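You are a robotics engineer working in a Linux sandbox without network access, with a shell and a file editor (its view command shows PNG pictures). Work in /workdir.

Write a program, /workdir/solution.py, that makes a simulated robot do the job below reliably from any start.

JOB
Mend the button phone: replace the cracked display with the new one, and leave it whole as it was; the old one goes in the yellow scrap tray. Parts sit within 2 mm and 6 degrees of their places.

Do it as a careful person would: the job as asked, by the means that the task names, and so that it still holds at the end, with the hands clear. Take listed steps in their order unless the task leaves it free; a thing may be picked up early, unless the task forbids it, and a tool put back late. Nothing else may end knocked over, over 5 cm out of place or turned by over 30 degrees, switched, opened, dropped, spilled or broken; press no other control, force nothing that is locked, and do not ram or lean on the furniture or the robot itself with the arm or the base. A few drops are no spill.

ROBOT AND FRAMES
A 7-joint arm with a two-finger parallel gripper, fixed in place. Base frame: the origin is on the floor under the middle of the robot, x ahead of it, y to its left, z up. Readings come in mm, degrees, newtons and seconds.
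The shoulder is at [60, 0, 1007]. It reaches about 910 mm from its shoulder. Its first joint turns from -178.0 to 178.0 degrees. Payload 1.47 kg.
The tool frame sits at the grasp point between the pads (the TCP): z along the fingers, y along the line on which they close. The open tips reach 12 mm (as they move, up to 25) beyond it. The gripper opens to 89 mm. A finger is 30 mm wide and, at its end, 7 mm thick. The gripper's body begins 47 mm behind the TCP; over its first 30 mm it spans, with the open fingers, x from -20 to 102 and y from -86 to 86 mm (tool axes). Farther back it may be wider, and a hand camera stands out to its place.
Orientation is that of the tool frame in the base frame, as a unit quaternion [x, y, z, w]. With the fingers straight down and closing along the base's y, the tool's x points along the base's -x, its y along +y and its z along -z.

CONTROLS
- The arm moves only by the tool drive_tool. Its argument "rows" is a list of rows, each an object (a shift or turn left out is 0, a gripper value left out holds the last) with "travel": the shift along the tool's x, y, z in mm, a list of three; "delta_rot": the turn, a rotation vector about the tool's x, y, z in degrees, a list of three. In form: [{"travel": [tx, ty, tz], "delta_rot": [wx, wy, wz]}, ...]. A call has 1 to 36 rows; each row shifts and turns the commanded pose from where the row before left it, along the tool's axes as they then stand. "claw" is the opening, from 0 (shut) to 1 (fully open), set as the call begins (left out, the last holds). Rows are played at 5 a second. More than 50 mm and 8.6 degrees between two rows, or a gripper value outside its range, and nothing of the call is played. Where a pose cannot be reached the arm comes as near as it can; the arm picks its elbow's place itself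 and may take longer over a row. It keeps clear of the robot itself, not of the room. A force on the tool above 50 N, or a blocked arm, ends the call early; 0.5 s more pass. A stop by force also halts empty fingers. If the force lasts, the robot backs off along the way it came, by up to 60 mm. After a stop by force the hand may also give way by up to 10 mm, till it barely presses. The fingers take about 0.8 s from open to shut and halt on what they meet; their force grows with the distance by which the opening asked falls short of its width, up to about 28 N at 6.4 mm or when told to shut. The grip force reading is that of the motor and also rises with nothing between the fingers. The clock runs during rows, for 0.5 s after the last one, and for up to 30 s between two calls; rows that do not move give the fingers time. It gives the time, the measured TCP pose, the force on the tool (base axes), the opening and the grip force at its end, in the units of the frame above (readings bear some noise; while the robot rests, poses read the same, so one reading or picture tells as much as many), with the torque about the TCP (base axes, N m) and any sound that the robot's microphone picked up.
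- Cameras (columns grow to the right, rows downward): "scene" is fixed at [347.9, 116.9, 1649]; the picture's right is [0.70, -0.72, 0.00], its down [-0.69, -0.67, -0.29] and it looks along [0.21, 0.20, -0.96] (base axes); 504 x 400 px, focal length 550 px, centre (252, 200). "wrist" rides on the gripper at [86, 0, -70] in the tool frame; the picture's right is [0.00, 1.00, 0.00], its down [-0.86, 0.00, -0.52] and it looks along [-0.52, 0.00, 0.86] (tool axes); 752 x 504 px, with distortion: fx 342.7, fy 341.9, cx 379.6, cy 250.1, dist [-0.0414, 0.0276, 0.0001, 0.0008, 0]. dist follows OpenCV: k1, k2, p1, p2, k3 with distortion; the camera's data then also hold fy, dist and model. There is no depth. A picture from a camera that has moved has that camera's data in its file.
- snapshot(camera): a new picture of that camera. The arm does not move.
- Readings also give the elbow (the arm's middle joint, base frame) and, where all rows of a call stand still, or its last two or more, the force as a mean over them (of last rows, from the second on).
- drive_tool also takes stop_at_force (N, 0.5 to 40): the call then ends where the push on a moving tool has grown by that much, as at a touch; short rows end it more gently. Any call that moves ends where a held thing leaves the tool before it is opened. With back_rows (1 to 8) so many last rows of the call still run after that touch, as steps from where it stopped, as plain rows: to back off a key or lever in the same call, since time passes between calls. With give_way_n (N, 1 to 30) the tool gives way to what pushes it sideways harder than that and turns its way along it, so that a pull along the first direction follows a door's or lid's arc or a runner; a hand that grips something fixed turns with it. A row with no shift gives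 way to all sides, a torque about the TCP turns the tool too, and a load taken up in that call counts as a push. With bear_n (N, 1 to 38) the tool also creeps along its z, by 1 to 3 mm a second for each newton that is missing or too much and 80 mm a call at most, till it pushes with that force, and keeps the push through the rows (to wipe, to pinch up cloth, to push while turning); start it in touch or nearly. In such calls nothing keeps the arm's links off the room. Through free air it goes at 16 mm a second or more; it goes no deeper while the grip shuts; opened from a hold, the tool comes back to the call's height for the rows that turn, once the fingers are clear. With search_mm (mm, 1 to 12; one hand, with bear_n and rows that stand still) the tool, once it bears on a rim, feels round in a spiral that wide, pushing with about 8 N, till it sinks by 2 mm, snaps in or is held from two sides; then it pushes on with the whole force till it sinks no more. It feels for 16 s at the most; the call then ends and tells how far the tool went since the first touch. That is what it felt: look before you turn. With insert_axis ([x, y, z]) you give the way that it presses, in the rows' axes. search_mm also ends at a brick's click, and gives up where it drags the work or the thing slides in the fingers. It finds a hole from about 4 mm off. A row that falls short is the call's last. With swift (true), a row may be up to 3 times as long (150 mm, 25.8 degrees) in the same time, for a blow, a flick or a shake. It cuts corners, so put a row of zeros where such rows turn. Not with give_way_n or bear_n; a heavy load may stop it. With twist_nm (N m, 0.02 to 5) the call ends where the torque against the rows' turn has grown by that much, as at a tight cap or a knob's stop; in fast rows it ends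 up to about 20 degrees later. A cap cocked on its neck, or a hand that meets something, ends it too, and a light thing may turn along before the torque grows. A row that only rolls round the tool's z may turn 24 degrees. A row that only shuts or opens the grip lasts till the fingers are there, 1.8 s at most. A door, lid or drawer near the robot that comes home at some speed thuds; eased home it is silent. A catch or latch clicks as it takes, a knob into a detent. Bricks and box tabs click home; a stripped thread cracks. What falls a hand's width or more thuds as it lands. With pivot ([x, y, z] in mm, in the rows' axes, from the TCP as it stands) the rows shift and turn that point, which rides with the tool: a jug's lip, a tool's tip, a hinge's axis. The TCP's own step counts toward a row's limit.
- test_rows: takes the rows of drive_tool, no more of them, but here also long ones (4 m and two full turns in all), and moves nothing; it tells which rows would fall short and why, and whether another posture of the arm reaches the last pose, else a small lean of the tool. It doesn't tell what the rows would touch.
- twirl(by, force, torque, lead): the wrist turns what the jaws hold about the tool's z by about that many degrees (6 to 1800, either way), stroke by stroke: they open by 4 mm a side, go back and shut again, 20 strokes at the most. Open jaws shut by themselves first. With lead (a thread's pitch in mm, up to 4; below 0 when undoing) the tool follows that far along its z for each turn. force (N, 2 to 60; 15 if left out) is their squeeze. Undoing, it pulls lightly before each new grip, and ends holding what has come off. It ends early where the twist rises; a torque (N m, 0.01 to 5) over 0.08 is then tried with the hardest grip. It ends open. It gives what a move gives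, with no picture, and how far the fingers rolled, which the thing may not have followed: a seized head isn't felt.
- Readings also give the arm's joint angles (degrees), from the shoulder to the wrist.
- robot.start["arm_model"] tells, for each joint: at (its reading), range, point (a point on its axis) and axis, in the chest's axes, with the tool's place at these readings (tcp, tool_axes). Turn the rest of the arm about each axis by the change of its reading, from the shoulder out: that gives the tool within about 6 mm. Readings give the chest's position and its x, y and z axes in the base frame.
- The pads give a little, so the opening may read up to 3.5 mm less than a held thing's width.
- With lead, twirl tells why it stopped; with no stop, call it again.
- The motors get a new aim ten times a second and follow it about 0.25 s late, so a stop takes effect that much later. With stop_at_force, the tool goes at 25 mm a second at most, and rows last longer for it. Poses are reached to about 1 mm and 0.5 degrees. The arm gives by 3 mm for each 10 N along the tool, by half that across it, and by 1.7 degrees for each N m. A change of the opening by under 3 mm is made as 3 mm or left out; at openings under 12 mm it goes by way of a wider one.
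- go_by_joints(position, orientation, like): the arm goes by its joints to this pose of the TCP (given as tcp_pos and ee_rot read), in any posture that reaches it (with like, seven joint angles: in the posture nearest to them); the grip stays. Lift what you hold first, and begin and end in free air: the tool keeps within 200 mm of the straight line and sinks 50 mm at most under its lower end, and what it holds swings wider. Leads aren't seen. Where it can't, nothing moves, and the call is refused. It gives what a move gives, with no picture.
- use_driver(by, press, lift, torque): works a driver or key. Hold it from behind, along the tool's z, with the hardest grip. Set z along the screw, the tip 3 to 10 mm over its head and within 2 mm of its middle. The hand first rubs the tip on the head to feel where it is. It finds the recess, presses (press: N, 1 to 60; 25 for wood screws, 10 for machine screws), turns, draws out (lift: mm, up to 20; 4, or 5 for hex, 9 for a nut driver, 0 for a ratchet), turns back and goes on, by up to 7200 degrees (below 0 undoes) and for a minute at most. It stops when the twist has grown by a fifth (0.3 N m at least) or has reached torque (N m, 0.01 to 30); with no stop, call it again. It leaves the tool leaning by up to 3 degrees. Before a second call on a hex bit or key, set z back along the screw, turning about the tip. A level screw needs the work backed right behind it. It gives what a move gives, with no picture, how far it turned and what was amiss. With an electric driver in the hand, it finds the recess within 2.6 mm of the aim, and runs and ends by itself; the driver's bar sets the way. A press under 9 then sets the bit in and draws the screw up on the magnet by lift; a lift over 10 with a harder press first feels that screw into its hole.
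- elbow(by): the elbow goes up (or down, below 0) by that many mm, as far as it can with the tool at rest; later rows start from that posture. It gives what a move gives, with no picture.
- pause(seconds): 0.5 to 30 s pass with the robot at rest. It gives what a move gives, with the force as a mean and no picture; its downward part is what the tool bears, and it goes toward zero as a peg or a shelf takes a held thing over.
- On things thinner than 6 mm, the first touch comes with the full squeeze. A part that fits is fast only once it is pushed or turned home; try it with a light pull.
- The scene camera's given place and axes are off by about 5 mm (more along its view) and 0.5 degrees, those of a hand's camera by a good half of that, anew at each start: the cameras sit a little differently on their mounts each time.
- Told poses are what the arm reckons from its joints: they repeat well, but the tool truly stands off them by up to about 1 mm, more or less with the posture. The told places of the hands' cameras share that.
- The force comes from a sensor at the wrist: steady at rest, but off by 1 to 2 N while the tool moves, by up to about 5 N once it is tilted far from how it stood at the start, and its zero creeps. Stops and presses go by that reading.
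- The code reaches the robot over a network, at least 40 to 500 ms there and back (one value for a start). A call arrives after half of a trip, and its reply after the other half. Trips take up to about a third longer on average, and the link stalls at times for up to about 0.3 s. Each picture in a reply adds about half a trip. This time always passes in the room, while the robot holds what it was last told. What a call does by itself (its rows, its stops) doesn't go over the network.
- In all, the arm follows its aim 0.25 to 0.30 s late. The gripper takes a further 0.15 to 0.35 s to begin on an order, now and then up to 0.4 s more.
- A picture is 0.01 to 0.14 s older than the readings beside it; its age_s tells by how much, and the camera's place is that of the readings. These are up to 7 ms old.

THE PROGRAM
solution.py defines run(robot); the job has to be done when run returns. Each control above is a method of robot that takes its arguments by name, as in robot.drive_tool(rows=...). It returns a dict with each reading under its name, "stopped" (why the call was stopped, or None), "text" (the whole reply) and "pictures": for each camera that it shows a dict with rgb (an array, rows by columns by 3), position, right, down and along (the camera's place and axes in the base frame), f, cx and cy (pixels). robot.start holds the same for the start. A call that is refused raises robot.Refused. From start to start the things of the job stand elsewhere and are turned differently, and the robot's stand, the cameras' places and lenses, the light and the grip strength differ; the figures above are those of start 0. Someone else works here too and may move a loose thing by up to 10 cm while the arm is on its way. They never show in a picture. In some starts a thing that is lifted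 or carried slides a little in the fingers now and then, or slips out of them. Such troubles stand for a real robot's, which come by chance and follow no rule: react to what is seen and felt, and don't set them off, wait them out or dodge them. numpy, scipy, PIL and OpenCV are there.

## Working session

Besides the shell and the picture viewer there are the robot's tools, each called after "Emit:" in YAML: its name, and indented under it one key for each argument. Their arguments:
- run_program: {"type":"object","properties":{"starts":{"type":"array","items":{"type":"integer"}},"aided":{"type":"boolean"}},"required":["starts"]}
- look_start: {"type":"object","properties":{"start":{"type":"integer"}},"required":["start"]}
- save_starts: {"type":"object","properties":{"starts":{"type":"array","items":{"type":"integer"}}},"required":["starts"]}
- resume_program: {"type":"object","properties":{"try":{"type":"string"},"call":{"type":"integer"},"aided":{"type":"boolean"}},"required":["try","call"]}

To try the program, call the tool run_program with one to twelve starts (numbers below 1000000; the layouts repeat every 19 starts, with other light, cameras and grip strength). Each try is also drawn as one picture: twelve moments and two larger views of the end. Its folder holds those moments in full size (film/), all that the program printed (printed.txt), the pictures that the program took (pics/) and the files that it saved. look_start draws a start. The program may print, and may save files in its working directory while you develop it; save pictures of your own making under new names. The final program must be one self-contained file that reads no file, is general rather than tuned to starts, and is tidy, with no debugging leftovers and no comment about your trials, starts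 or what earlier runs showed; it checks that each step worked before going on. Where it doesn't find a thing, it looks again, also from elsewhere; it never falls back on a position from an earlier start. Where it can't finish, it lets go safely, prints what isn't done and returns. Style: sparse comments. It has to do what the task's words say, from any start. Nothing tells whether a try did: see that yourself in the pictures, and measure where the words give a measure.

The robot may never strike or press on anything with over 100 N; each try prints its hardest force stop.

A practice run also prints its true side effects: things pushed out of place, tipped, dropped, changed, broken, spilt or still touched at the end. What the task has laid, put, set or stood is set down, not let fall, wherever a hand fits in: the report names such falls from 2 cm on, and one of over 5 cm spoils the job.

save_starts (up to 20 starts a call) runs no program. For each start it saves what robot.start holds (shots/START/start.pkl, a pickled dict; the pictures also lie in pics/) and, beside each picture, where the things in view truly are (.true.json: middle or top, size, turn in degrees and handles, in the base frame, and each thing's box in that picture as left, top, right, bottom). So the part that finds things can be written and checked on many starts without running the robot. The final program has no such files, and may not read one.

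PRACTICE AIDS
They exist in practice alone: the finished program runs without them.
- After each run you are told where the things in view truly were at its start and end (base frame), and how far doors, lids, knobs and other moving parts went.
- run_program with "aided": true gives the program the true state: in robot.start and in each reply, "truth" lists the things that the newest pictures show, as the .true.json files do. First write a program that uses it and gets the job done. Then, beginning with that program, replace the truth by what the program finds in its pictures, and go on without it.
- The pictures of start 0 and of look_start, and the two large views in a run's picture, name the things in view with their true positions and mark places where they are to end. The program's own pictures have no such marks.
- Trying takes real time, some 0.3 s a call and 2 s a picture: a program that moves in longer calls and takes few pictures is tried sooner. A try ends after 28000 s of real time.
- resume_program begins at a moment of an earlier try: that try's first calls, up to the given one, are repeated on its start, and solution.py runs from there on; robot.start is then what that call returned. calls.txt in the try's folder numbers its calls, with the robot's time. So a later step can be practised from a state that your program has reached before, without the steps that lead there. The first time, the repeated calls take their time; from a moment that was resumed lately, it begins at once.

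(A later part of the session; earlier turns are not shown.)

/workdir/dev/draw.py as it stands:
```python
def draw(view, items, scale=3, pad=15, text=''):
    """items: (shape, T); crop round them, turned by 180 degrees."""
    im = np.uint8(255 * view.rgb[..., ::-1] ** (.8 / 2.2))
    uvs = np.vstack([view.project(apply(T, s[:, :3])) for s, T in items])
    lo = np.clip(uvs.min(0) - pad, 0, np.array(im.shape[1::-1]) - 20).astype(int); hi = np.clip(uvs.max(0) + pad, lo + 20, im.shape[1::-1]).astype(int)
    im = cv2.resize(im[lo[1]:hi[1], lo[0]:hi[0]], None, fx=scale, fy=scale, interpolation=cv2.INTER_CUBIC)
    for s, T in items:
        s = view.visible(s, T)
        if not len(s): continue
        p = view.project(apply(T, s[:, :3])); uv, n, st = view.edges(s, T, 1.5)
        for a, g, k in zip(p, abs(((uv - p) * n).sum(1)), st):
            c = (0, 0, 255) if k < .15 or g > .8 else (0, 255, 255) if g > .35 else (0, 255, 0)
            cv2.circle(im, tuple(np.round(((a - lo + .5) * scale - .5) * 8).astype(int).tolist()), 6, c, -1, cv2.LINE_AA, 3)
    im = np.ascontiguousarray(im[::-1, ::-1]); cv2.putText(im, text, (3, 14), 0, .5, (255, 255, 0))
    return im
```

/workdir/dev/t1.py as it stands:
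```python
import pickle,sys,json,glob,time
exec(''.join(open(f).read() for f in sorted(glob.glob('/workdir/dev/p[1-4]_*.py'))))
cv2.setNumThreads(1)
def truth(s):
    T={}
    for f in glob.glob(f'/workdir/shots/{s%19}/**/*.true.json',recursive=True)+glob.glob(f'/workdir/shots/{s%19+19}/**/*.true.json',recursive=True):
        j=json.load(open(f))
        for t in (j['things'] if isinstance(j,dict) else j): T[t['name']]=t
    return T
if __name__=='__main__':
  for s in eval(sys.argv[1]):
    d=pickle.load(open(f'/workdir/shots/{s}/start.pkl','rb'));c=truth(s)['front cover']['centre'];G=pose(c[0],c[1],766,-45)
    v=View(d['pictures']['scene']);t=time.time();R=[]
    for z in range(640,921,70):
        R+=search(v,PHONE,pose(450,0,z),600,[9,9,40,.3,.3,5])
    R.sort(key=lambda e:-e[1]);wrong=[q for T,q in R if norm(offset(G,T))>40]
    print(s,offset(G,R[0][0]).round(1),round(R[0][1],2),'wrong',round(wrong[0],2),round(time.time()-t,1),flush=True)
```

```bash
cd /workdir/dev && cat build.sh && cat p1_head.py p2_shapes.py p3_view.py
```

```text
#!/bin/sh
cd /workdir/dev && cat p[1-6]_*.py > final.py && cat final.py $* > ../solution.py && python3 -m py_compile ../solution.py && rm -rf ../__pycache__
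"""Replace the cracked display of the button phone.

Cover, keypad and bezel (with the earpiece in it) are lifted off and laid aside, the cracked display goes to the
scrap tray, and the phone is built up again round the new one. Things are found by fitting edge models to the
pictures. Lengths are in mm and angles in degrees; a pose is a 4 x 4 matrix whose y runs to the top of the phone.
"""
from functools import lru_cache

import cv2
import numpy as np
from scipy.spatial.transform import Rotation

inv, norm = np.linalg.inv, np.linalg.norm


def pose(x=0., y=0., z=0., yaw=0.):
    c, s = np.cos(np.radians(yaw)), np.sin(np.radians(yaw))
    return np.array([[c, -s, 0, x], [s, c, 0, y], [0, 0, 1, z], [0, 0, 0, 1]], float)


def twist(v):
    T = pose(*v[:3])
    T[:3, :3] = Rotation.from_rotvec(v[3:6], degrees=True).as_matrix()
    return T


def offset(A, B):
    """Shift and rotation vector from A to B, in the axes of A."""
    D = inv(A) @ B
    return np.r_[D[:3, 3], Rotation.from_matrix(D[:3, :3]).as_rotvec(degrees=True)]


def apply(T, points):
    return np.asarray(points, float) @ T[:3, :3].T + T[:3, 3]


def yaw_of(T):
    return np.degrees(np.arctan2(T[1, 0], T[0, 0]))


def tilt_of(T):
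    return np.degrees(np.arccos(min(T[2, 2], 1.)))


def level(T, z=None):
    return pose(T[0, 3], T[1, 3], T[2, 3] if z is None else z, yaw_of(T))


def raised(T, dz):
    return pose(z=dz) @ T


inv, norm = np.linalg.inv, np.linalg.norm

# A shape is a table of edge samples: point, direction, colour weights and the height of the wall below the point.
# The thing lies on the left of the direction, where the weighted colour is higher.
LIGHT, DARK, ANY = (.33, .34, .33), (-.33, -.34, -.33), (0, 0, 0)
RED, NOT_RED, GREEN, YELLOW = (.8, -.6, -.2), (-.8, .6, .2), (-.8, .8, 0), (.5, .3, -.8)


def line(a, b, colour, pitch=1.2, wall=0.):
    a, b = np.array(a, float), np.array(b, float)
    n = max(1, round(norm(b - a) / pitch))
    return np.array([np.r_[a + (b - a) * (i + .5) / n, (b - a) / norm(b - a), colour, wall] for i in range(n)])


def arc(x, y, z, r, colour, n=12, start=0, span=360, wall=0.):
    angles = np.radians(start + span * (np.arange(n) + .5) / n)
    return np.array([[x + r * c, y + r * s, z, -s, c, 0, *colour, wall]
                     for c, s in zip(np.cos(angles), np.sin(angles))])


def box(half, y0, y1, z, colour, sides='nrfl', x=0., trim=1., pitch=1.2, wall=0.):
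    """The near, right, far and left sides of a level rectangle."""
    x0, x1 = x - half, x + half
    ends = {'n': ((x0 + trim, y0, z), (x1 - trim, y0, z)), 'r': ((x1, y0 + trim, z), (x1, y1 - trim, z)),
            'f': ((x1 - trim, y1, z), (x0 + trim, y1, z)), 'l': ((x0, y1 - trim, z), (x0, y0 + trim, z))}
    return np.vstack([line(*ends[side], colour, pitch, wall) for side in sides])


def placed(T, shape):
    return np.c_[apply(T, shape[:, :3]), shape[:, 3:6] @ T[:3, :3].T, shape[:, 6:]]


def tip_depth(opening):
    """How far the fingertips reach beyond the TCP; they swing on links of 55 mm."""
    return np.sqrt(55. ** 2 - (opening / 2 - 9.) ** 2) - 30.


def finger_shape(opening):
    outline = [((0, 15.28, 32), (0, 15.28, 6), 1.3), ((0, 10, 0), (0, -10, 0), 1.3),
               ((3, -14.75, .53), (6, -14.75, .53), .3), ((7, -15.28, 4), (7, -15.28, 14), 1.3),
               ((7.23, -13.96, 14), (7.23, -13.96, 29), 1.5)]
    return np.vstack([placed(pose(side * opening / 2, 0, -tip_depth(opening)),
                             line(np.multiply(a, (side, 1, 1)), np.multiply(b, (side, 1, 1)), colour, pitch))
                      for side, colour in ((1, DARK), (-1, LIGHT)) for a, b, pitch in outline])


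# The phone's frame lies in the middle of the board's top, a part's frame under the place where it is gripped.
TABLE, CARRY = -26., 13.
JIG = np.vstack([box(41.5, -83.5, 83.5, -18.8, NOT_RED, trim=5, pitch=6, wall=6), arc(0, -63.1, -5.4, 4, RED, 24)]
                + [arc(x, y, -17.7, 3, LIGHT) for x in (-33.2, 33.2) for y in (-75.4, 75.4)])
BOARD = np.vstack([JIG] + [arc(x, y, 0, 2.6, RED) for x in (-12, 0, 12) for y in (-13.5, -22.5, -30.5, -38.5, -46.5)])
DISPLAY = np.vstack([box(16.9, -22, 21.85, 3.2, LIGHT, 'rfl'), box(15.57, -16.53, 20.65, 3.2, DARK),
                     box(11.1, -21.6, -17.1, 3.2, YELLOW, pitch=.6)])
BEZEL = np.vstack([box(18.45, -23.9, 32.4, 3.6, ANY, 'nrl'), box(15.6, -16.35, 21, 3.6, ANY, 'nf'),
                   box(8.6, 22.6, 32, 3.85, DARK, 'rl', trim=2, pitch=.6), box(8.6, 22.6, 32, 3.6, DARK, 'n', trim=2, pitch=.6)])
EARPIECE = box(5.4, 25.35, 29.7, 7.05, LIGHT, pitch=.8)
KEYPAD = np.vstack([box(20.03, -23.1, 23, 4.6, ANY, 'rl', trim=4), box(20.03, -23.1, 23, 0, ANY, 'n', trim=15),
                    box(17, 23, 29.6, 5.15, ANY, 'f', pitch=2)]
                   + [box(4, -20.4, 0, 4.7, DARK, 'n', x=x) for x in (-11.85, 0, 11.85)]
                   + [box(1.55, y - 2.4, y + 2.4, 9.53, LIGHT, 'nf', x=x, pitch=.75)
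                      for x in (-11.85, 0, 11.85) for y in (5.1, -2.3, -9.7)]
                   + [box(1.55, -19.5, -14.7, 9.53, LIGHT, pitch=.75)]
                   + [box(5.48, 10, 15.6, 9, colour, 'rfl', x=x, pitch=.8) for x, colour in ((-11.85, GREEN), (11.85, RED))]
                   + [box(5.48, 16, 22.3, 9, DARK, 'f', x=x) for x in (-11.85, 11.85)])
COVER = np.vstack([box(24.45, -56.5, 56.5, 12.8, RED, trim=9, pitch=2, wall=12.8),
                   box(18.35, -50.9, -5.75, 12.8, NOT_RED, 'n', pitch=2), box(15, 4.1, 41, 12.8, NOT_RED, 'n', pitch=2),
                   box(18.35, -50.9, -5.75, 12.8, DARK, 'rfl', pitch=2.5)])
PHONE = np.vstack([JIG, placed(pose(z=-4), COVER[::2])])


def told_camera(picture):
    camera = pose(*picture['position'])
    axes = np.array([picture['right'], picture['down'], picture['along']], float).T
    camera[:3, :3] = Rotation.from_matrix(axes).as_matrix()
    return camera


class View:
    """A picture in linear light, its camera's pose and the blocks (pose, low and high corner) that hide parts of it."""

    def __init__(self, picture, camera=None, blocks=()):
        self.rgb = (np.asarray(picture['rgb'], np.float32) / 255) ** 2.2
        self.camera = told_camera(picture) if camera is None else camera
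        self.focal = np.array([picture['f'], picture.get('fy', picture['f'])])
        self.centre = np.array([picture['cx'], picture['cy']])
        self.dist = picture.get('dist', np.zeros(5))
        self.blocks = list(blocks)

    def project(self, points):
        q = apply(inv(self.camera), points)
        depth = np.maximum(q[..., 2], 1.)
        x, y = np.clip(q[..., 0] / depth, -3, 3), np.clip(q[..., 1] / depth, -3, 3)
        k1, k2, p1, p2, k3 = self.dist
        r = x * x + y * y
        g = 1 + r * (k1 + r * (k2 + r * k3))
        bent = [x * g + 2 * p1 * x * y + p2 * (r + 2 * x * x), y * g + 2 * p2 * x * y + p1 * (r + 2 * y * y)]
        return np.stack(bent, -1) * self.focal + self.centre

    def sample(self, uv, method=cv2.INTER_CUBIC):
        uv = uv.astype(np.float32)
        return cv2.remap(self.rgb, uv[..., 0], uv[..., 1], method, borderMode=cv2.BORDER_CONSTANT)

    def plan(self, T, cells, cell):
        """Log colours of the plane of T on a square grid, y by x, as if seen from above."""
        steps = cell * np.arange(-cells, cells + 1)
        grid = np.stack(np.broadcast_arrays(steps, steps[:, None], 0), -1)
        return np.log(self.sample(self.project(apply(T, grid)), cv2.INTER_LINEAR) + .01)

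    def visible(self, shape, T):
        """The samples of a shape at T that show; a wall that faces the camera is outlined by its foot."""
        shape = shape.copy()
        toward = apply(inv(T), self.camera[:3, 3]) - shape[:, :3]
        shape[:, 2] -= shape[:, 9] * (toward[:, 0] * shape[:, 4] > toward[:, 1] * shape[:, 3])
        points = apply(T, shape[:, :3])
        uv = self.project(points)
        seen = ((uv > 5) & (uv < np.array(self.rgb.shape[1::-1]) - 6)).all(-1)
        for frame, low, high in self.blocks:
            eye = apply(inv(frame), self.camera[:3, 3])
            ray = apply(inv(frame), points) - eye + 1e-9
            a, b = (np.array(low) - eye) / ray, (np.array(high) - eye) / ray
            seen &= np.minimum(a, b).max(-1) > np.minimum(np.maximum(a, b).min(-1), 1)
        return shape[seen]

    def edges(self, shape, T, reach):
        """For each sample, the best edge within reach pixels across it: its place, normal and strength."""
        uv = self.project(apply(T, shape[:, :3]))
        along = self.project(apply(T, shape[:, :3] + .2 * shape[:, 3:6])) - uv
        along /= norm(along, axis=1, keepdims=True) + 1e-9
        normal = np.stack([along[:, 1], -along[:, 0]], 1)
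        steps = np.arange(-reach - 1.5, reach + 1.51, .5)
        path = uv[:, None] + steps[:, None] * normal[:, None]
        profile = sum(self.sample(path + k * along[:, None]) for k in (-1, 0, 1)).clip(0) / 3
        slope = norm(profile[:, 4:] + profile[:, 3:-1] - profile[:, 1:-3] - profile[:, :-4], axis=2)
        before, here, after, steps = slope[:, :-2], slope[:, 1:-1], slope[:, 2:], steps[3:-3]
        contrast = np.log((profile[:, 5:-1] + .005) / (profile[:, 1:-5] + .005))
        signed = (contrast * shape[:, None, 6:9]).sum(2)
        strength = np.where(shape[:, 6:9].any(1)[:, None], signed, .5 * norm(contrast, axis=2))
        peaks = np.where((here >= before) & (here > after), strength, 0)
        best = np.arange(len(uv)), np.argmax(np.minimum(peaks, .5) / (1 + (steps / reach) ** 2), 1)
        shift = .25 * (after - before)[best] / np.maximum((2 * here - before - after)[best], 1e-9)
        return uv + (steps[best[1]] + np.clip(shift, -.5, .5))[:, None] * normal, normal, peaks[best]
```

```bash
cd /workdir/dev && cat p4_find.py p5_arm.py
```

```text
def fit(sights, start, sigma, reach=6., nudge=(0, 0, 0, 0, 0, 0)):
    """The pose near start that lays each (view, shape) on its edges, and the share of samples that meet one."""
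    change, prior = np.array(nudge, float), np.diag(1 / np.square(np.array(sigma, float)))
    total = sum(len(shape) for _, shape in sights)
    for reach in np.round(2 * np.r_[reach, np.geomspace(reach, 1.5, 4), 1.5]) / 2:
        T = start @ twist(change)
        nudged = [start @ twist(change + step) for step in .01 * np.eye(6)]
        rows, shown = [np.zeros((0, 8))], 0
        for view, shape in sights:
            shape = view.visible(shape, T)
            shown += len(shape)
            if len(shape):
                uv, normal, strength = view.edges(shape, T, reach)
                gaps = np.array([((uv - view.project(apply(P, shape[:, :3]))) * normal).sum(1) for P in [T] + nudged])
                rows.append(np.c_[np.clip(strength / .2 - .4, 0, 1), gaps[0], (gaps[0] - gaps[1:]).T / .01])
        rows = np.vstack(rows)
        trust, gap, slope, step = rows[:, 0], rows[:, 1], rows[:, 2:], np.zeros(6)
        for width in reach * np.array([.6, .4, .25, .2, .2]):
            weighted = slope.T * trust / (1 + ((gap - slope @ step) / width) ** 2) / (.3 * reach) ** 2
            step = np.linalg.solve(weighted @ slope + prior, weighted @ gap - prior @ change)
        change += step
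    return start @ twist(change), trust @ np.exp(-((gap - slope @ step) / .8) ** 4) / max(shown, .4 * total)


def refine(view, shape, start, sigma, scatter=1., tries=10):
    """The best of several fits that begin a little apart, since parallel edges can trap a single one."""
    nudges = np.random.default_rng(0).uniform(-1, 1, (tries, 6)) * np.minimum(sigma, 2) * scatter
    fits = [fit([(view, shape)], start, sigma, reach) for reach in (3, 6)]
    fits += [fit([(view, shape)], start, sigma, 4, nudge) for nudge in nudges]
    return max(fits, key=lambda entry: entry[1])


def candidates(view, shape, around, radius, count=5):
    """Poses in the level of around at which the picture's edges run most like the shape's."""
    cell = max(1., 1.3 * norm(view.camera[:3, 3] - around[:3, 3]) / view.focal[0])
    shape = shape[np.linspace(0, len(shape) - 1, min(len(shape), 70)).astype(int)]
    inner, margin = int(radius / cell), int(norm(shape[:, :2], axis=1).max() / cell) + 1

    @lru_cache(None)
    def gradient(z, colour):
        plan = cv2.GaussianBlur(view.plan(raised(around, z), inner + margin, cell), (0, 0), .6)
        if any(colour):
            plan = plan @ np.float32(colour)
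        gx, gy = (np.atleast_3d(cv2.Sobel(plan, -1, k, 1 - k, ksize=1)) for k in (1, 0))
        size = np.sqrt((gx * gx + gy * gy).sum(2, keepdims=True) + .02 * gx.shape[2])
        return gx / size, gy / size

    @lru_cache(None)
    def match(z, wall, colour, sector):
        across = 0
        for gx, gy in (gradient(height, colour) for height in {z, z - wall}):
            part = gy * np.float32(np.cos(sector * np.pi / 8)) - gx * np.float32(np.sin(sector * np.pi / 8))
            across = np.maximum(across, part[..., 0] if any(colour) else norm(part, axis=2))
        return cv2.dilate(np.uint8(255 * across * across * across), np.ones((3, 3)))

    found, turns = [], int(2.4 * margin)
    for yaw in np.arange(turns) * 360 / turns:
        score = np.zeros((inner + 1, inner + 1), np.uint16)
        for x, y, z, dx, dy, _, *colour, wall in placed(pose(yaw=yaw), shape).tolist():
            layer = match(3 * round(z / 3), 3 * round(wall / 3), tuple(colour), round(np.arctan2(dy, dx) * 8 / np.pi) % 16)
            score += layer[margin + round(y / cell)::2, margin + round(x / cell)::2][:inner + 1, :inner + 1]
        for _ in range(2):
            _, best, _, (u, v) = cv2.minMaxLoc(score)
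            found.append((best / 255 / len(shape), pose((2 * u - inner) * cell, (2 * v - inner) * cell, 0, yaw)))
            cv2.circle(score, (u, v), margin // 3, 0, -1)
    kept = []
    for score, T in sorted(found, key=lambda entry: -entry[0]):
        if len(kept) < count and all(norm(offset(T, other)) > 15 for other in kept):
            kept.append(T)
    return [around @ T for T in kept]


def search(view, shape, around, radius, sigma):
    """Fitted poses of the shape with their shares, the best first."""
    fits = [refine(view, shape, T, sigma, tries=4) for T in candidates(view, shape, around, radius)]
    return sorted(fits, key=lambda entry: -entry[1])


def is_cracked(view, display):
    screen = view.plan(display @ pose(0, 2, 3.2), 24, .5).mean(2)
    streaks = cv2.GaussianBlur(screen, (0, 0), 1) - cv2.GaussianBlur(screen, (0, 0), 4)
    return np.percentile(streaks, 92) > .1


def table_tint(view, phone):
    """Log colour of the table, taken on a ring round the jig."""
    ring = box(47, -92, 92, TABLE, ANY, 'nrl')
    ring = view.visible(np.vstack([ring, box(70, -110, 0, TABLE, ANY, 'n', pitch=.5)]), phone)
    return np.median(np.log(view.sample(view.project(apply(phone, ring[None, :, :3])), cv2.INTER_LINEAR) + .01)[0], 0)


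def find_tray(view, phone, tint):
    plan = view.plan(phone @ pose(z=TABLE + 11), 200, 2.) - tint
    yellow = np.uint8((plan[..., 1] - plan[..., 2] > .4) & (plan[..., 0] - plan[..., 1] > -.45))
    yellow = cv2.morphologyEx(yellow, cv2.MORPH_OPEN, np.ones((3, 3)))
    for outline in cv2.findContours(yellow, cv2.RETR_EXTERNAL, cv2.CHAIN_APPROX_SIMPLE)[0]:
        (x, y), sides, _ = cv2.minAreaRect(2 * (outline - 200))
        if 90 < min(sides) < 130 and 108 < max(sides) < 155:
            return phone @ pose(x, y, TABLE + 4)
    return None


def free_places(view, phone, tint, half_size):
    """Places on bare table with room for a rectangle, the handiest first."""
    plan = cv2.medianBlur(np.float32(view.plan(phone @ pose(z=TABLE), 150, 2.) - tint), 5)
    shade = plan.mean(2)
    bare = np.uint8((norm(plan - shade[..., None], axis=2) < .22) & (abs(shade) < .9))
    bare &= cv2.morphologyEx(shade, cv2.MORPH_GRADIENT, np.ones((3, 3))) < .3
    steps = 2. * np.arange(-150, 151)
    places = []
    for yaw, (across, along) in ((0, half_size), (90, half_size[::-1])):
        fits = cv2.erode(bare, np.ones((int(along) | 1, int(across) | 1)), borderValue=0)
        room = 2 * cv2.distanceTransform(fits, cv2.DIST_L2, 3)
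        cost = np.hypot(steps, steps[:, None] + 130) + 2 * yaw - 8 * np.minimum(room, 8)
        places += [(cost[v, u], steps[u], steps[v], yaw) for v, u in np.argwhere(fits) if steps[v] < -40]
    return [phone @ pose(x, y, TABLE, yaw) for _, x, y, yaw in sorted(places)]


class Failure(Exception):
    """The job cannot go on."""


class Setback(Exception):
    """A part was lost or is badly held, and has to be picked up anew."""


class Arm:
    """The hand's pose has its origin at the TCP, z up the fingers and y away from the camera."""
    TO_TOOL = pose(yaw=90) @ np.diag([-1., 1, -1, 1])
    FULL_OPENING, REACH, SHOULDER = 88.9, 715., np.array([60., 0])

    def __init__(self, robot):
        self.robot, self.drift = robot, np.eye(4)
        self.note(robot.start)
        self.mount = self.told_mount = inv(self.hand) @ told_camera(robot.snapshot(camera='wrist')['pictures']['wrist'])

    def note(self, reply):
        tool = pose(*reply['tcp_pos'])
        tool[:3, :3] = Rotation.from_quat(reply['ee_rot']).as_matrix()
        self.reading = tool @ inv(self.TO_TOOL)
        self.hand = self.reading @ self.drift
        self.opening, self.reply = reply['grip_width'], reply

    def look(self):
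        picture = self.robot.snapshot(camera='wrist')['pictures']['wrist']
        self.hand = told_camera(picture) @ inv(self.told_mount)
        self.drift = inv(self.reading) @ self.hand
        x, z = self.opening / 2, -tip_depth(self.opening)
        fingers = [(side, low, high) for side in (self.hand, self.hand @ pose(yaw=180))
                   for low, high in (((x + 1.3, -16, z), (x + 10, 16, z + 45)), ((x + 2, -21, z + 32), (x + 45, 21, z + 90)))]
        return View(picture, self.hand @ self.mount, fingers)

    def calibrate(self):
        """Find where the camera truly sits from the outlines of the fingers at several openings."""
        sights = []
        for opening in (88, 70, 52, 36, 24):
            self.grip(opening)
            view = self.look()
            view.camera, view.blocks = np.eye(4), []
            sights.append((view, placed(inv(self.told_mount), finger_shape(self.opening))))
        fits = [fit(sights, np.eye(4), (5, 5, 9, .4, .4, .4), 12, (x, y, z, 0, 0, 0))
                for x in (-4, 0, 4) for y in (-4, 0, 4) for z in (-8, 0, 8)]
        error, share = max(fits, key=lambda entry: entry[1])
        self.mount = self.told_mount @ inv(error)
        self.grip(self.FULL_OPENING)
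        return share > .5

    def bearing(self, T):
        x, y = T[:2, 3] - self.SHOULDER
        return np.degrees(np.arctan2(y, x))

    def reaches(self, T):
        return 250 < norm(T[:2, 3] - self.SHOULDER) < self.REACH

    def swing(self, target):
        """Go by the joints into a posture with the elbow up and the last joint clear of its end."""
        tool = target @ self.TO_TOOL
        self.note(self.robot.go_by_joints(position=tool[:3, 3].tolist(),
                                          orientation=Rotation.from_matrix(tool[:3, :3]).as_quat().tolist(),
                                          like=[self.bearing(target) + 28, 35, -36, 96, 30, 60, 150]))

    def drive(self, target, fractions, **options):
        """Go straight to target, with a row for each fraction of the way; tell whether the call was stopped."""
        way = offset(self.hand @ self.TO_TOOL, target @ self.TO_TOOL)
        angle = norm(way[3:])
        # The arm drops turns of less than half a degree.
        way[3:] *= max(1, .55 / angle) if angle > .3 else 0
        poses = [twist(way * fraction) for fraction in np.r_[0, fractions]]
        steps = [offset(a, b) for a, b in zip(poses, poses[1:])]
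        rows = [{'travel': step[:3].tolist(), 'delta_rot': step[3:].tolist()} for step in steps]
        self.note(self.robot.drive_tool(rows=rows, **options))
        return self.reply['stopped'] is not None

    def move(self, target, settle=2):
        way = offset(self.hand, target)
        count = int(np.clip(max(.8 * np.sqrt(norm(way[:3])), norm(way[:3]) / 22, norm(way[3:]) / 5.5 + 1), 1, 33))
        u = np.arange(1, count + 1) / count
        return self.drive(target, np.r_[u * u * (3 - 2 * u), np.ones(settle)])

    def feel(self, target, step, force):
        count = int(np.clip(norm(offset(self.hand, target)[:3]) / step + 1, 1, 36))
        return self.drive(target, np.arange(1, count + 1) / count, stop_at_force=force)

    def grip(self, opening):
        claw = float(np.clip(opening / self.FULL_OPENING, 0, 1))
        self.note(self.robot.drive_tool(rows=[{'travel': [0, 0, 0]}] * 2, claw=claw))
```

```bash
cd /workdir/dev && cat p6_job.py hooks.py rv.py
```

```text
class Part:
    def __init__(self, name, shape, width, length, seat, tips, hover, squeeze=3.8):
        self.name, self.shape, self.width, self.length = name, shape, width, length
        self.seat = seat        # its place in the phone
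        self.hover = hover      # height over the seat at which it is still free to move sideways
        self.squeeze = squeeze  # by how much the fingers are told to close beyond its width
        self.grasp = pose(z=tip_depth(width) + tips)  # the hand, as seen from the part
        self.pose = self.in_hand = None


class Repair:
    LYING, HELD, FIXED = (5, 5, 5, 1, 1, 5), (.5, 3, 3, 1, .5, .5), (1, 1, .4, .05, .05, .2)

    def __init__(self, robot):
        self.robot, self.arm = robot, Arm(robot)
        self.cover = Part('front cover', COVER, 49, 113, pose(z=-4), 2.5, 5, squeeze=9)
        self.keypad = Part('keypad', KEYPAD, 40, 60, pose(y=-29), 1.2, 2.2)
        self.bezel = Part('bezel', BEZEL, 37, 65, pose(y=20.5), 1., 4)
        self.old, self.new = (Part(name, DISPLAY, 34, 44, pose(y=20.5), .8, 2.2)
                              for name in ('cracked display', 'new display'))
        self.phone = self.tint = self.held = None

    # Finding things

    def find_phone(self):
        pictures = self.robot.start['pictures']
        for turn in (0, -30, 70, -100):
            if turn:
                pivot = pose(*Arm.SHOULDER)
                self.arm.swing(pivot @ pose(yaw=turn) @ inv(pivot) @ self.arm.hand)
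                pictures = {name: self.robot.snapshot(camera=name)['pictures'][name] for name in pictures}
            for name in ('scene', 'wrist'):
                view = View(pictures[name])
                for height in (780, 710, 850, 640):
                    found, share = search(view, PHONE, pose(450, 0, height), 550, (9, 9, 40, .3, .3, 5))[0]
                    if share > .7 and self.confirm_phone(level(found)):
                        return
        raise Failure('the phone was not found')

    def confirm_phone(self, guess):
        if np.cos(np.radians(yaw_of(guess) + 90 - self.arm.bearing(guess))) < 0:
            guess = guess @ pose(yaw=180)
        self.arm.swing(guess @ pose(-30, -110, 180))
        self.arm.move(guess @ pose(-30, -110, 170), settle=4)
        if not self.arm.calibrate():
            self.arm.move(guess @ pose(0, -60, 170), settle=4)
            if not self.arm.calibrate():
                raise Failure('the hand camera does not show the fingers')
        self.arm.move(guess @ pose(0, -30, 110), settle=4)
        view = self.arm.look()
        found, share = search(view, PHONE, guess, 50, (9, 9, 20, .2, .2, 5))[0]
        if share > .65:
            self.phone = level(found)
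            self.tint = table_tint(view, self.phone)
        return share > .65

    def landmarks(self, part):
        return JIG if part in (self.cover, self.keypad) else BOARD

    def spot(self, view, part, around, radius):
        """The part's pose if the picture shows it, on the table or as high up as the phone."""
        fits = []
        for height in (TABLE + 1, TABLE + 11, 2):
            fits += search(view, part.shape, level(around, self.phone[2, 3] + height), radius, self.LYING)
        for found, share in sorted(fits, key=lambda entry: -entry[1]):
            if share > .72 and self.may_be(view, part, found):
                return found
        return None

    def may_be(self, view, part, found):
        if not TABLE - 6 < found[2, 3] - self.phone[2, 3] < CARRY:
            return False
        return part.shape is not DISPLAY or is_cracked(view, found) == (part is self.old)

    def lookouts(self, near):
        """Pictures of the table from above, beginning near a place."""
        self.arm.grip(Arm.FULL_OPENING)
        x, y = offset(self.phone, near)[:2]
        grid = [(u, v) for u in (-260, -130, 0, 130, 240) for v in (-10, -110)]
        for u, v in [(x, min(y, 0))] + sorted(grid, key=lambda place: np.hypot(place[0] - x, place[1] - y)):
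            target = self.phone @ pose(u, v, 110)
            if self.arm.reaches(target):
                self.travel(self.easy(target))
                yield self.arm.look()

    def find(self, part):
        """Bring the open hand over the part, wherever it lies now."""
        for _ in range(6):
            self.arm.grip(part.width + 22)
            self.travel(level(part.pose, self.phone[2, 3] + CARRY + 8) @ part.grasp)
            view = self.arm.look()
            found, share = refine(view, part.shape, level(part.pose), self.LYING)
            if share < .72 or not self.may_be(view, part, found):
                found = self.spot(view, part, part.pose, 120)
            if found is None:
                found = self.seek(part, part.pose)
            moved, part.pose = offset(level(part.pose), level(found)), found
            if norm(moved[:2]) < 8 and abs(moved[5]) < 8 and self.arm.opening < Arm.FULL_OPENING - 5:
                return
        raise Failure(f'the {part.name} is not seen in one place')

    def seek(self, part, near):
        for view in self.lookouts(near):
            found = self.spot(view, part, self.arm.hand, 150)
            if found is not None:
                return found
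        raise Failure(f'the {part.name} was not found')

    def seek_tray(self):
        scene = View(self.robot.snapshot(camera='scene')['pictures']['scene'])
        hint = find_tray(scene, self.phone, table_tint(View(self.robot.start['pictures']['scene']), self.phone))
        for view in self.lookouts(self.phone if hint is None else hint):
            tray = find_tray(view, self.phone, self.tint)
            if tray is not None:
                return tray
        raise Failure('the scrap tray was not found')

    # Moving things

    def easy(self, target):
        """The target, turned as far as it takes to keep the last joint off its end."""
        lead = (yaw_of(target) + 90 - self.arm.bearing(target) + 90) % 360 - 90
        return target @ pose(yaw=max(0, -8 - lead))

    def travel(self, target):
        """Go up first and down last, so that the hand passes over everything."""
        rise = target[2, 3] - self.arm.hand[2, 3]
        if norm(target[:2, 3] - self.arm.hand[:2, 3]) > 3 and abs(rise) > 3:
            self.go(raised(self.arm.hand, rise) if rise > 0 else raised(target, -rise), 0)
        self.go(target, 3)

    def go(self, target, settle=2):
        stopped = self.arm.move(target, settle)
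        self.check_grip()
        if stopped:
            raise Setback(self.arm.reply['stopped'])

    def check_grip(self):
        part = self.held
        if part is not None:
            part.pose = self.arm.hand @ part.in_hand
            if self.arm.opening < part.width - 2.5:
                self.held = None
                raise Setback(f'the {part.name} slipped out')

    def watch(self):
        """See how the held part sits in the fingers."""
        part, view = self.held, self.arm.look()
        found, share = refine(view, part.shape, self.arm.hand @ part.in_hand, self.HELD)
        if share < .7:
            found, share = refine(view, part.shape, self.arm.hand @ part.in_hand, (.5, 6, 4, 9, 2, 1), 5, 60)
        if share < .55:
            raise Setback(f'the {part.name} is not seen in the fingers')
        part.pose, part.in_hand = found, inv(self.arm.hand) @ found
        return view

    def pick(self, part, from_seat=False):
        arm = self.arm
        self.find(part)
        arm.grip(part.width + 10)
        for height in (5, 0):
            target = raised(level(part.pose), height) @ part.grasp
            self.go(level(target, arm.hand[2, 3] - 1.5), 0)
            if arm.feel(target, 3 if height else 1.2, 4) and arm.hand[2, 3] > target[2, 3] + 1:
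                raise Setback(f'the fingers do not get down beside the {part.name}')
            view = arm.look()
            found, share = refine(view, part.shape, level(part.pose), self.LYING)
            if share < .6 or norm(offset(part.pose, found)[:2]) > 3:
                raise Setback(f'the {part.name} is no longer under the hand')
            part.pose = found
        if from_seat:
            self.phone, _ = refine(view, self.landmarks(part), level(self.phone), self.FIXED)
            part.seat = inv(self.phone) @ part.pose
        arm.grip(part.width - part.squeeze)
        if abs(arm.opening - part.width) > 2:
            raise Setback(f'the fingers did not close on the {part.name}')
        self.held, part.in_hand = part, inv(arm.hand) @ part.pose
        if arm.feel(raised(arm.hand, 5), 1, 18 if part is self.cover else 6):
            self.check_grip()
            raise Setback(f'the {part.name} does not come up')
        self.check_grip()
        self.watch()

    def carry(self, goal):
        part = self.held
        self.travel(level(goal, self.phone[2, 3] + CARRY) @ inv(level(part.in_hand)))
        return self.watch()

    def release(self):
        part, self.held = self.held, None
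        self.arm.grip(part.width + 10)
        self.rise()

    def rise(self):
        height = self.phone[2, 3] + CARRY + 32 - self.arm.hand[2, 3]
        if height > 1:
            self.arm.move(raised(self.arm.hand, height))

    def set_down(self, goal):
        """Lower the held part till it rests; tell whether it rests at the goal's height."""
        arm, part = self.arm, self.held
        rest = goal[2, 3] + arm.hand[2, 3] - part.pose[2, 3]
        arm.feel(raised(arm.hand, rest + 4 - arm.hand[2, 3]), 3, 4)
        touched = arm.feel(raised(arm.hand, rest - 5 - arm.hand[2, 3]), .7, 2.5)
        self.check_grip()
        return touched and arm.hand[2, 3] < rest + 3

    def misfit(self):
        """How far the held part is off its seat."""
        part, view = self.held, self.watch()
        self.phone, _ = refine(view, self.landmarks(part), level(self.phone), self.FIXED, tries=2)
        return offset(self.phone @ part.seat, part.pose)

    def align(self):
        """Bring the held part just over its seat. Small shifts only take when joined to a step up or down."""
        part = self.held
        for turn in range(12):
            error = self.misfit()
            low = error[2] < part.hover + 1
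            if low and abs(error[:2]).max() + .3 * abs(error[5]) < .25 + .025 * turn:
                return
            height = max(error[2] + 1.3, part.hover + 1.3) if low else part.hover + 2 * (error[2] > part.hover + 5)
            tilt = np.where(abs(error[3:5]) > 1.2, 0, error[3:5])
            self.go(self.phone @ part.seat @ twist([0, 0, height, *tilt, 0]) @ inv(part.in_hand), 3)

    # The steps

    def lay_aside(self, part):
        self.arm.grip(Arm.FULL_OPENING)
        self.travel(self.phone @ pose(-50, -115, 190))
        places = free_places(self.arm.look(), self.phone, self.tint, (part.width / 2 + 20, part.length / 2 + 2))
        places = [place for place in places if self.arm.reaches(place)]
        if not places:
            raise Failure(f'there is no room for the {part.name}')
        self.take_out(part)
        while places:
            place = places[0]
            self.carry(place)
            if self.set_down(place):
                return self.release()
            places = [other for other in places if norm(other[:2, 3] - place[:2, 3]) > 50]
        raise Setback(f'there is no room for the {part.name}')

    def take_out(self, part):
        untouched = part.in_hand is None
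        if untouched:
            part.pose = self.phone @ part.seat
        self.pick(part, untouched)

    def scrap(self, part):
        tray = self.seek_tray()
        self.take_out(part)
        self.carry(self.easy(tray))
        if not self.set_down(tray):
            raise Setback('the display does not rest on the floor of the tray')
        self.release()

    def put_in(self, part):
        arm = self.arm
        if part.pose is None:
            part.pose = self.seek(part, self.phone @ pose(130))
        self.pick(part)
        self.carry(self.phone @ part.seat)
        for _ in range(6):
            self.align()
            drop = offset(self.phone @ part.seat, part.pose)[2]
            arm.feel(raised(arm.hand, -drop - 2.5), .5, 2.5)
            self.check_grip()
            if part is self.cover:
                self.misfit()
                arm.feel(raised(arm.hand, -9), .5, 20)
            if self.misfit()[2] < .7:
                self.release()
                self.find(part)
                return
            self.go(raised(arm.hand, part.hover + 1))
        raise Setback(f'the {part.name} does not go into its place')

    def recover(self):
        """Let go of whatever is held, on something that bears it, and get the hand clear."""
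        if self.held is not None:
            self.arm.feel(raised(self.arm.hand, -45), 1.3, 3)
            self.held.pose, self.held = self.arm.hand @ self.held.in_hand, None
        self.arm.grip(self.arm.opening + 10)
        if self.phone is not None:
            self.rise()

    def attempt(self, step, part):
        for _ in range(6):
            try:
                return step(part)
            except Setback as trouble:
                print(f'Trying again: {trouble}')
                self.recover()
        raise Failure(f'the {part.name} could not be handled')

    def run(self):
        steps = [(f'take off the {part.name}', self.lay_aside, part) for part in (self.cover, self.keypad, self.bezel)]
        steps += [('scrap the cracked display', self.scrap, self.old)]
        steps += [(f'fit the {part.name}', self.put_in, part) for part in (self.new, self.bezel, self.keypad, self.cover)]
        try:
            self.find_phone()
            while steps:
                self.attempt(*steps[0][1:])
                steps.pop(0)
            self.travel(self.phone @ pose(0, -100, 170))
        except (Failure, Setback, self.robot.Refused) as trouble:
            print(f'Stopped: {trouble}. Not done: {", ".join(step[0] for step in steps) or "nothing"}.')
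            self.recover()


def run(robot):
    Repair(robot).run()


# ---- development hooks ----
import pickle as _pk, sys as _sys, traceback as _tb
cv2.setNumThreads(1)
_L = open('log.txt', 'w', buffering=1); _S = dict(n=0, job=None, fits=[], pics=[], truth={}, calls=0)
def _log(*a): print(*a, file=_L)
def _f(v, d=2): return '[' + ' '.join(f'{x:.{d}f}' for x in v) + ']'
def _who():
    f, out = _sys._getframe(2), []
    while f is not None:
        if f.f_code.co_qualname.startswith('Repair.') and f.f_code.co_name not in ('run', 'attempt', 'go'): out.append(f.f_code.co_name)
        f = f.f_back
    return '/'.join(out[::-1][-3:])
def _rel(T):
    j = _S['job']
    return offset(j.phone if j is not None and j.phone is not None else np.eye(4), T)
_KEYS = ('t', 'tcp_pos', 'ee_rot', 'ft_force', 'wrist_torque', 'grip_width', 'finger_force', 'joint angles', 'elbow', 'chest position', 'chest axes', 'truth', "joints allow a turn about the tool's z of", 'mean force')
class _Robot:
    def __init__(s, r): s.r, s.start, s.Refused = r, r.start, r.Refused
    def __getattr__(s, name):
        def call(**k):
            d = getattr(s.r, name)(**k); _S['calls'] += 1
            if name == 'snapshot':
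                _S['n'] += 1; p = dict(d['pictures'][k['camera']])
                cv2.imwrite(f"v{_S['n']:03d}.png", p.pop('rgb')[..., ::-1]); _S['pics'].append(p)
                for t in d.get('truth') or []:
                    key = (t.get('centre'), t.get('yaw'), t.get('tilt'))
                    if 'centre' in t and 'cell' not in t['name'] and _S['truth'].get(t['name']) != key:
                        _S['truth'][t['name']] = key; _log('      truth', t['name'], _f(_rel(pose(*t['centre'], t['yaw']))[[0, 1, 2, 5]], 1), t.get('tilt'))
            elif 'tcp_pos' in d:
                extra = [l[:110] for l in d['text'].split('\n') if l.split(':')[0] not in _KEYS]
                extra = ['TOUCH' if 'changed by as much' in l else l for l in extra]
                T = pose(*d['tcp_pos']); T[:3, :3] = Rotation.from_quat(d['ee_rot']).as_matrix()
                _log(f"{_S['calls']} {d['t']:.0f}s {_who()}", _f(_rel(T @ inv(Arm.TO_TOOL) @ _S['job'].arm.drift), 1), 'F', _f(d['ft_force'], 1), 'w', d['grip_width'], d['finger_force'], 'J', _f(np.array(d['joint angles'])[[2, 3, 6]], 0), *extra)
            return d
        return call
_refine, _search, _cracked = refine, search, is_cracked
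def _name(shape): return next((k for k, v in globals().items() if v is shape), '?')
def _rec(view, shape, T, q, start, tag, more=''):
    j = _S['job']
    _S['fits'].append(dict(n=_S['n'], shape=_name(shape), T=T, q=q, start=start, camera=view.camera, blocks=view.blocks, who=tag, phone=j.phone, hand=j.arm.hand))
    _log(f"   v{_S['n']} {tag} {_name(shape)} {q:.2f}", _f(_rel(T)), 'hand', _f(offset(j.arm.hand, T)), more)
def refine(view, shape, start, *a, **k):
    T, q = _refine(view, shape, start, *a, **k)
    if _sys._getframe(1).f_code.co_qualname.startswith('Repair.'): _rec(view, shape, T, q, start, _who())
    return T, q
def search(view, shape, around, *a, **k):
    r = _search(view, shape, around, *a, **k); _rec(view, shape, *r[0], around, _who() + ':search', _f([q for _, q in r])); return r
def is_cracked(view, T):
    s = view.plan(T @ pose(0, 2, 3.2), 24, .5).mean(2); _log('      streaks %.3f' % np.percentile(cv2.GaussianBlur(s, (0, 0), 1) - cv2.GaussianBlur(s, (0, 0), 4), 92)); return _cracked(view, T)
def _wrap(cls, name, after):
    old = getattr(cls, name)
    def new(s, *a, **k):
        r = old(s, *a, **k); after(s, r); return r
    setattr(cls, name, new)
_wrap(Repair, 'misfit', lambda s, r: _log('      MISFIT', _f(r)))
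_wrap(Arm, 'calibrate', lambda s, r: _log('      MOUNT', r, _f(offset(s.told_mount, s.mount)), _f(s.mount[:3, 3])))
_wrap(Setback, '__init__', lambda s, r: _log('!! SETBACK', s.args))
_wrap(Failure, '__init__', lambda s, r: _log('!! FAILURE', s.args))
def run(robot):
    _S['job'] = Repair(_Robot(robot))
    try: _S['job'].run()
    except Exception: _log('!! CRASH', _tb.format_exc()); raise
    finally: _pk.dump(dict(fits=_S['fits'], pics=_S['pics']), open('fits.pkl', 'wb'))
"""rv.py run scale cols n1 n2:SHAPE n3:all ...  draws logged fits"""
from t1 import *
import os
exec(open('/workdir/dev/draw.py').read())
from ortho import save
class Run:
    def __init__(s,name):
        s.dir=glob.glob(f'/workdir/runs/{name}')[0] if glob.glob(f'/workdir/runs/{name}') else sorted(glob.glob(f'/workdir/runs/{name}*'))[0];d=pickle.load(open(s.dir+'/fits.pkl','rb'));s.fits,s.pics=d['fits'],d['pics']
    def pic(s,n): return dict(s.pics[n-1],rgb=cv2.imread(f'{s.dir}/v{n:03d}.png')[...,::-1])
    def view(s,f): return View(s.pic(f['n']),f['camera'],f['blocks'])
    def at(s,n,shape=None): return [f for f in s.fits if f['n']==n and shape in(None,f['shape'])]
if __name__=='__main__':
    r=Run(sys.argv[1]);ims=[];sc=float(sys.argv[2])
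    for a in sys.argv[4:]:
        if '/' in a: nm,a=a.split('/');r=Run(nm)
        n,_,sh=a.partition(':');n=int(n)
        if sh=='all' or ',' in sh:
            im=r.pic(n)['rgb'][::-1,::-1,::-1]
            if ',' in sh: b=eval(sh);im=cv2.resize(im[b[1]:b[3],b[0]:b[2]].copy(),None,fx=sc,fy=sc,interpolation=cv2.INTER_CUBIC)
            else: im=cv2.resize(im.copy(),None,fx=.6,fy=.6,interpolation=cv2.INTER_AREA)
            im=np.uint8(255*(im/255)**.8);cv2.putText(im,str(n),(3,14),0,.5,(255,255,0));ims.append(im);continue
        F=r.at(n,sh or None);f=max([g for g in F if g['shape']==F[0]['shape']],key=lambda f:f['q'])
        ims.append(draw(r.view(f),[(globals()[f['shape']],f['T'])],sc*(.5 if f['shape'] in('COVER','JIG','BOARD') else 1),22,f"{n} {f['q']:.2f}"))
    save('a',ims,int(sys.argv[3]))
```

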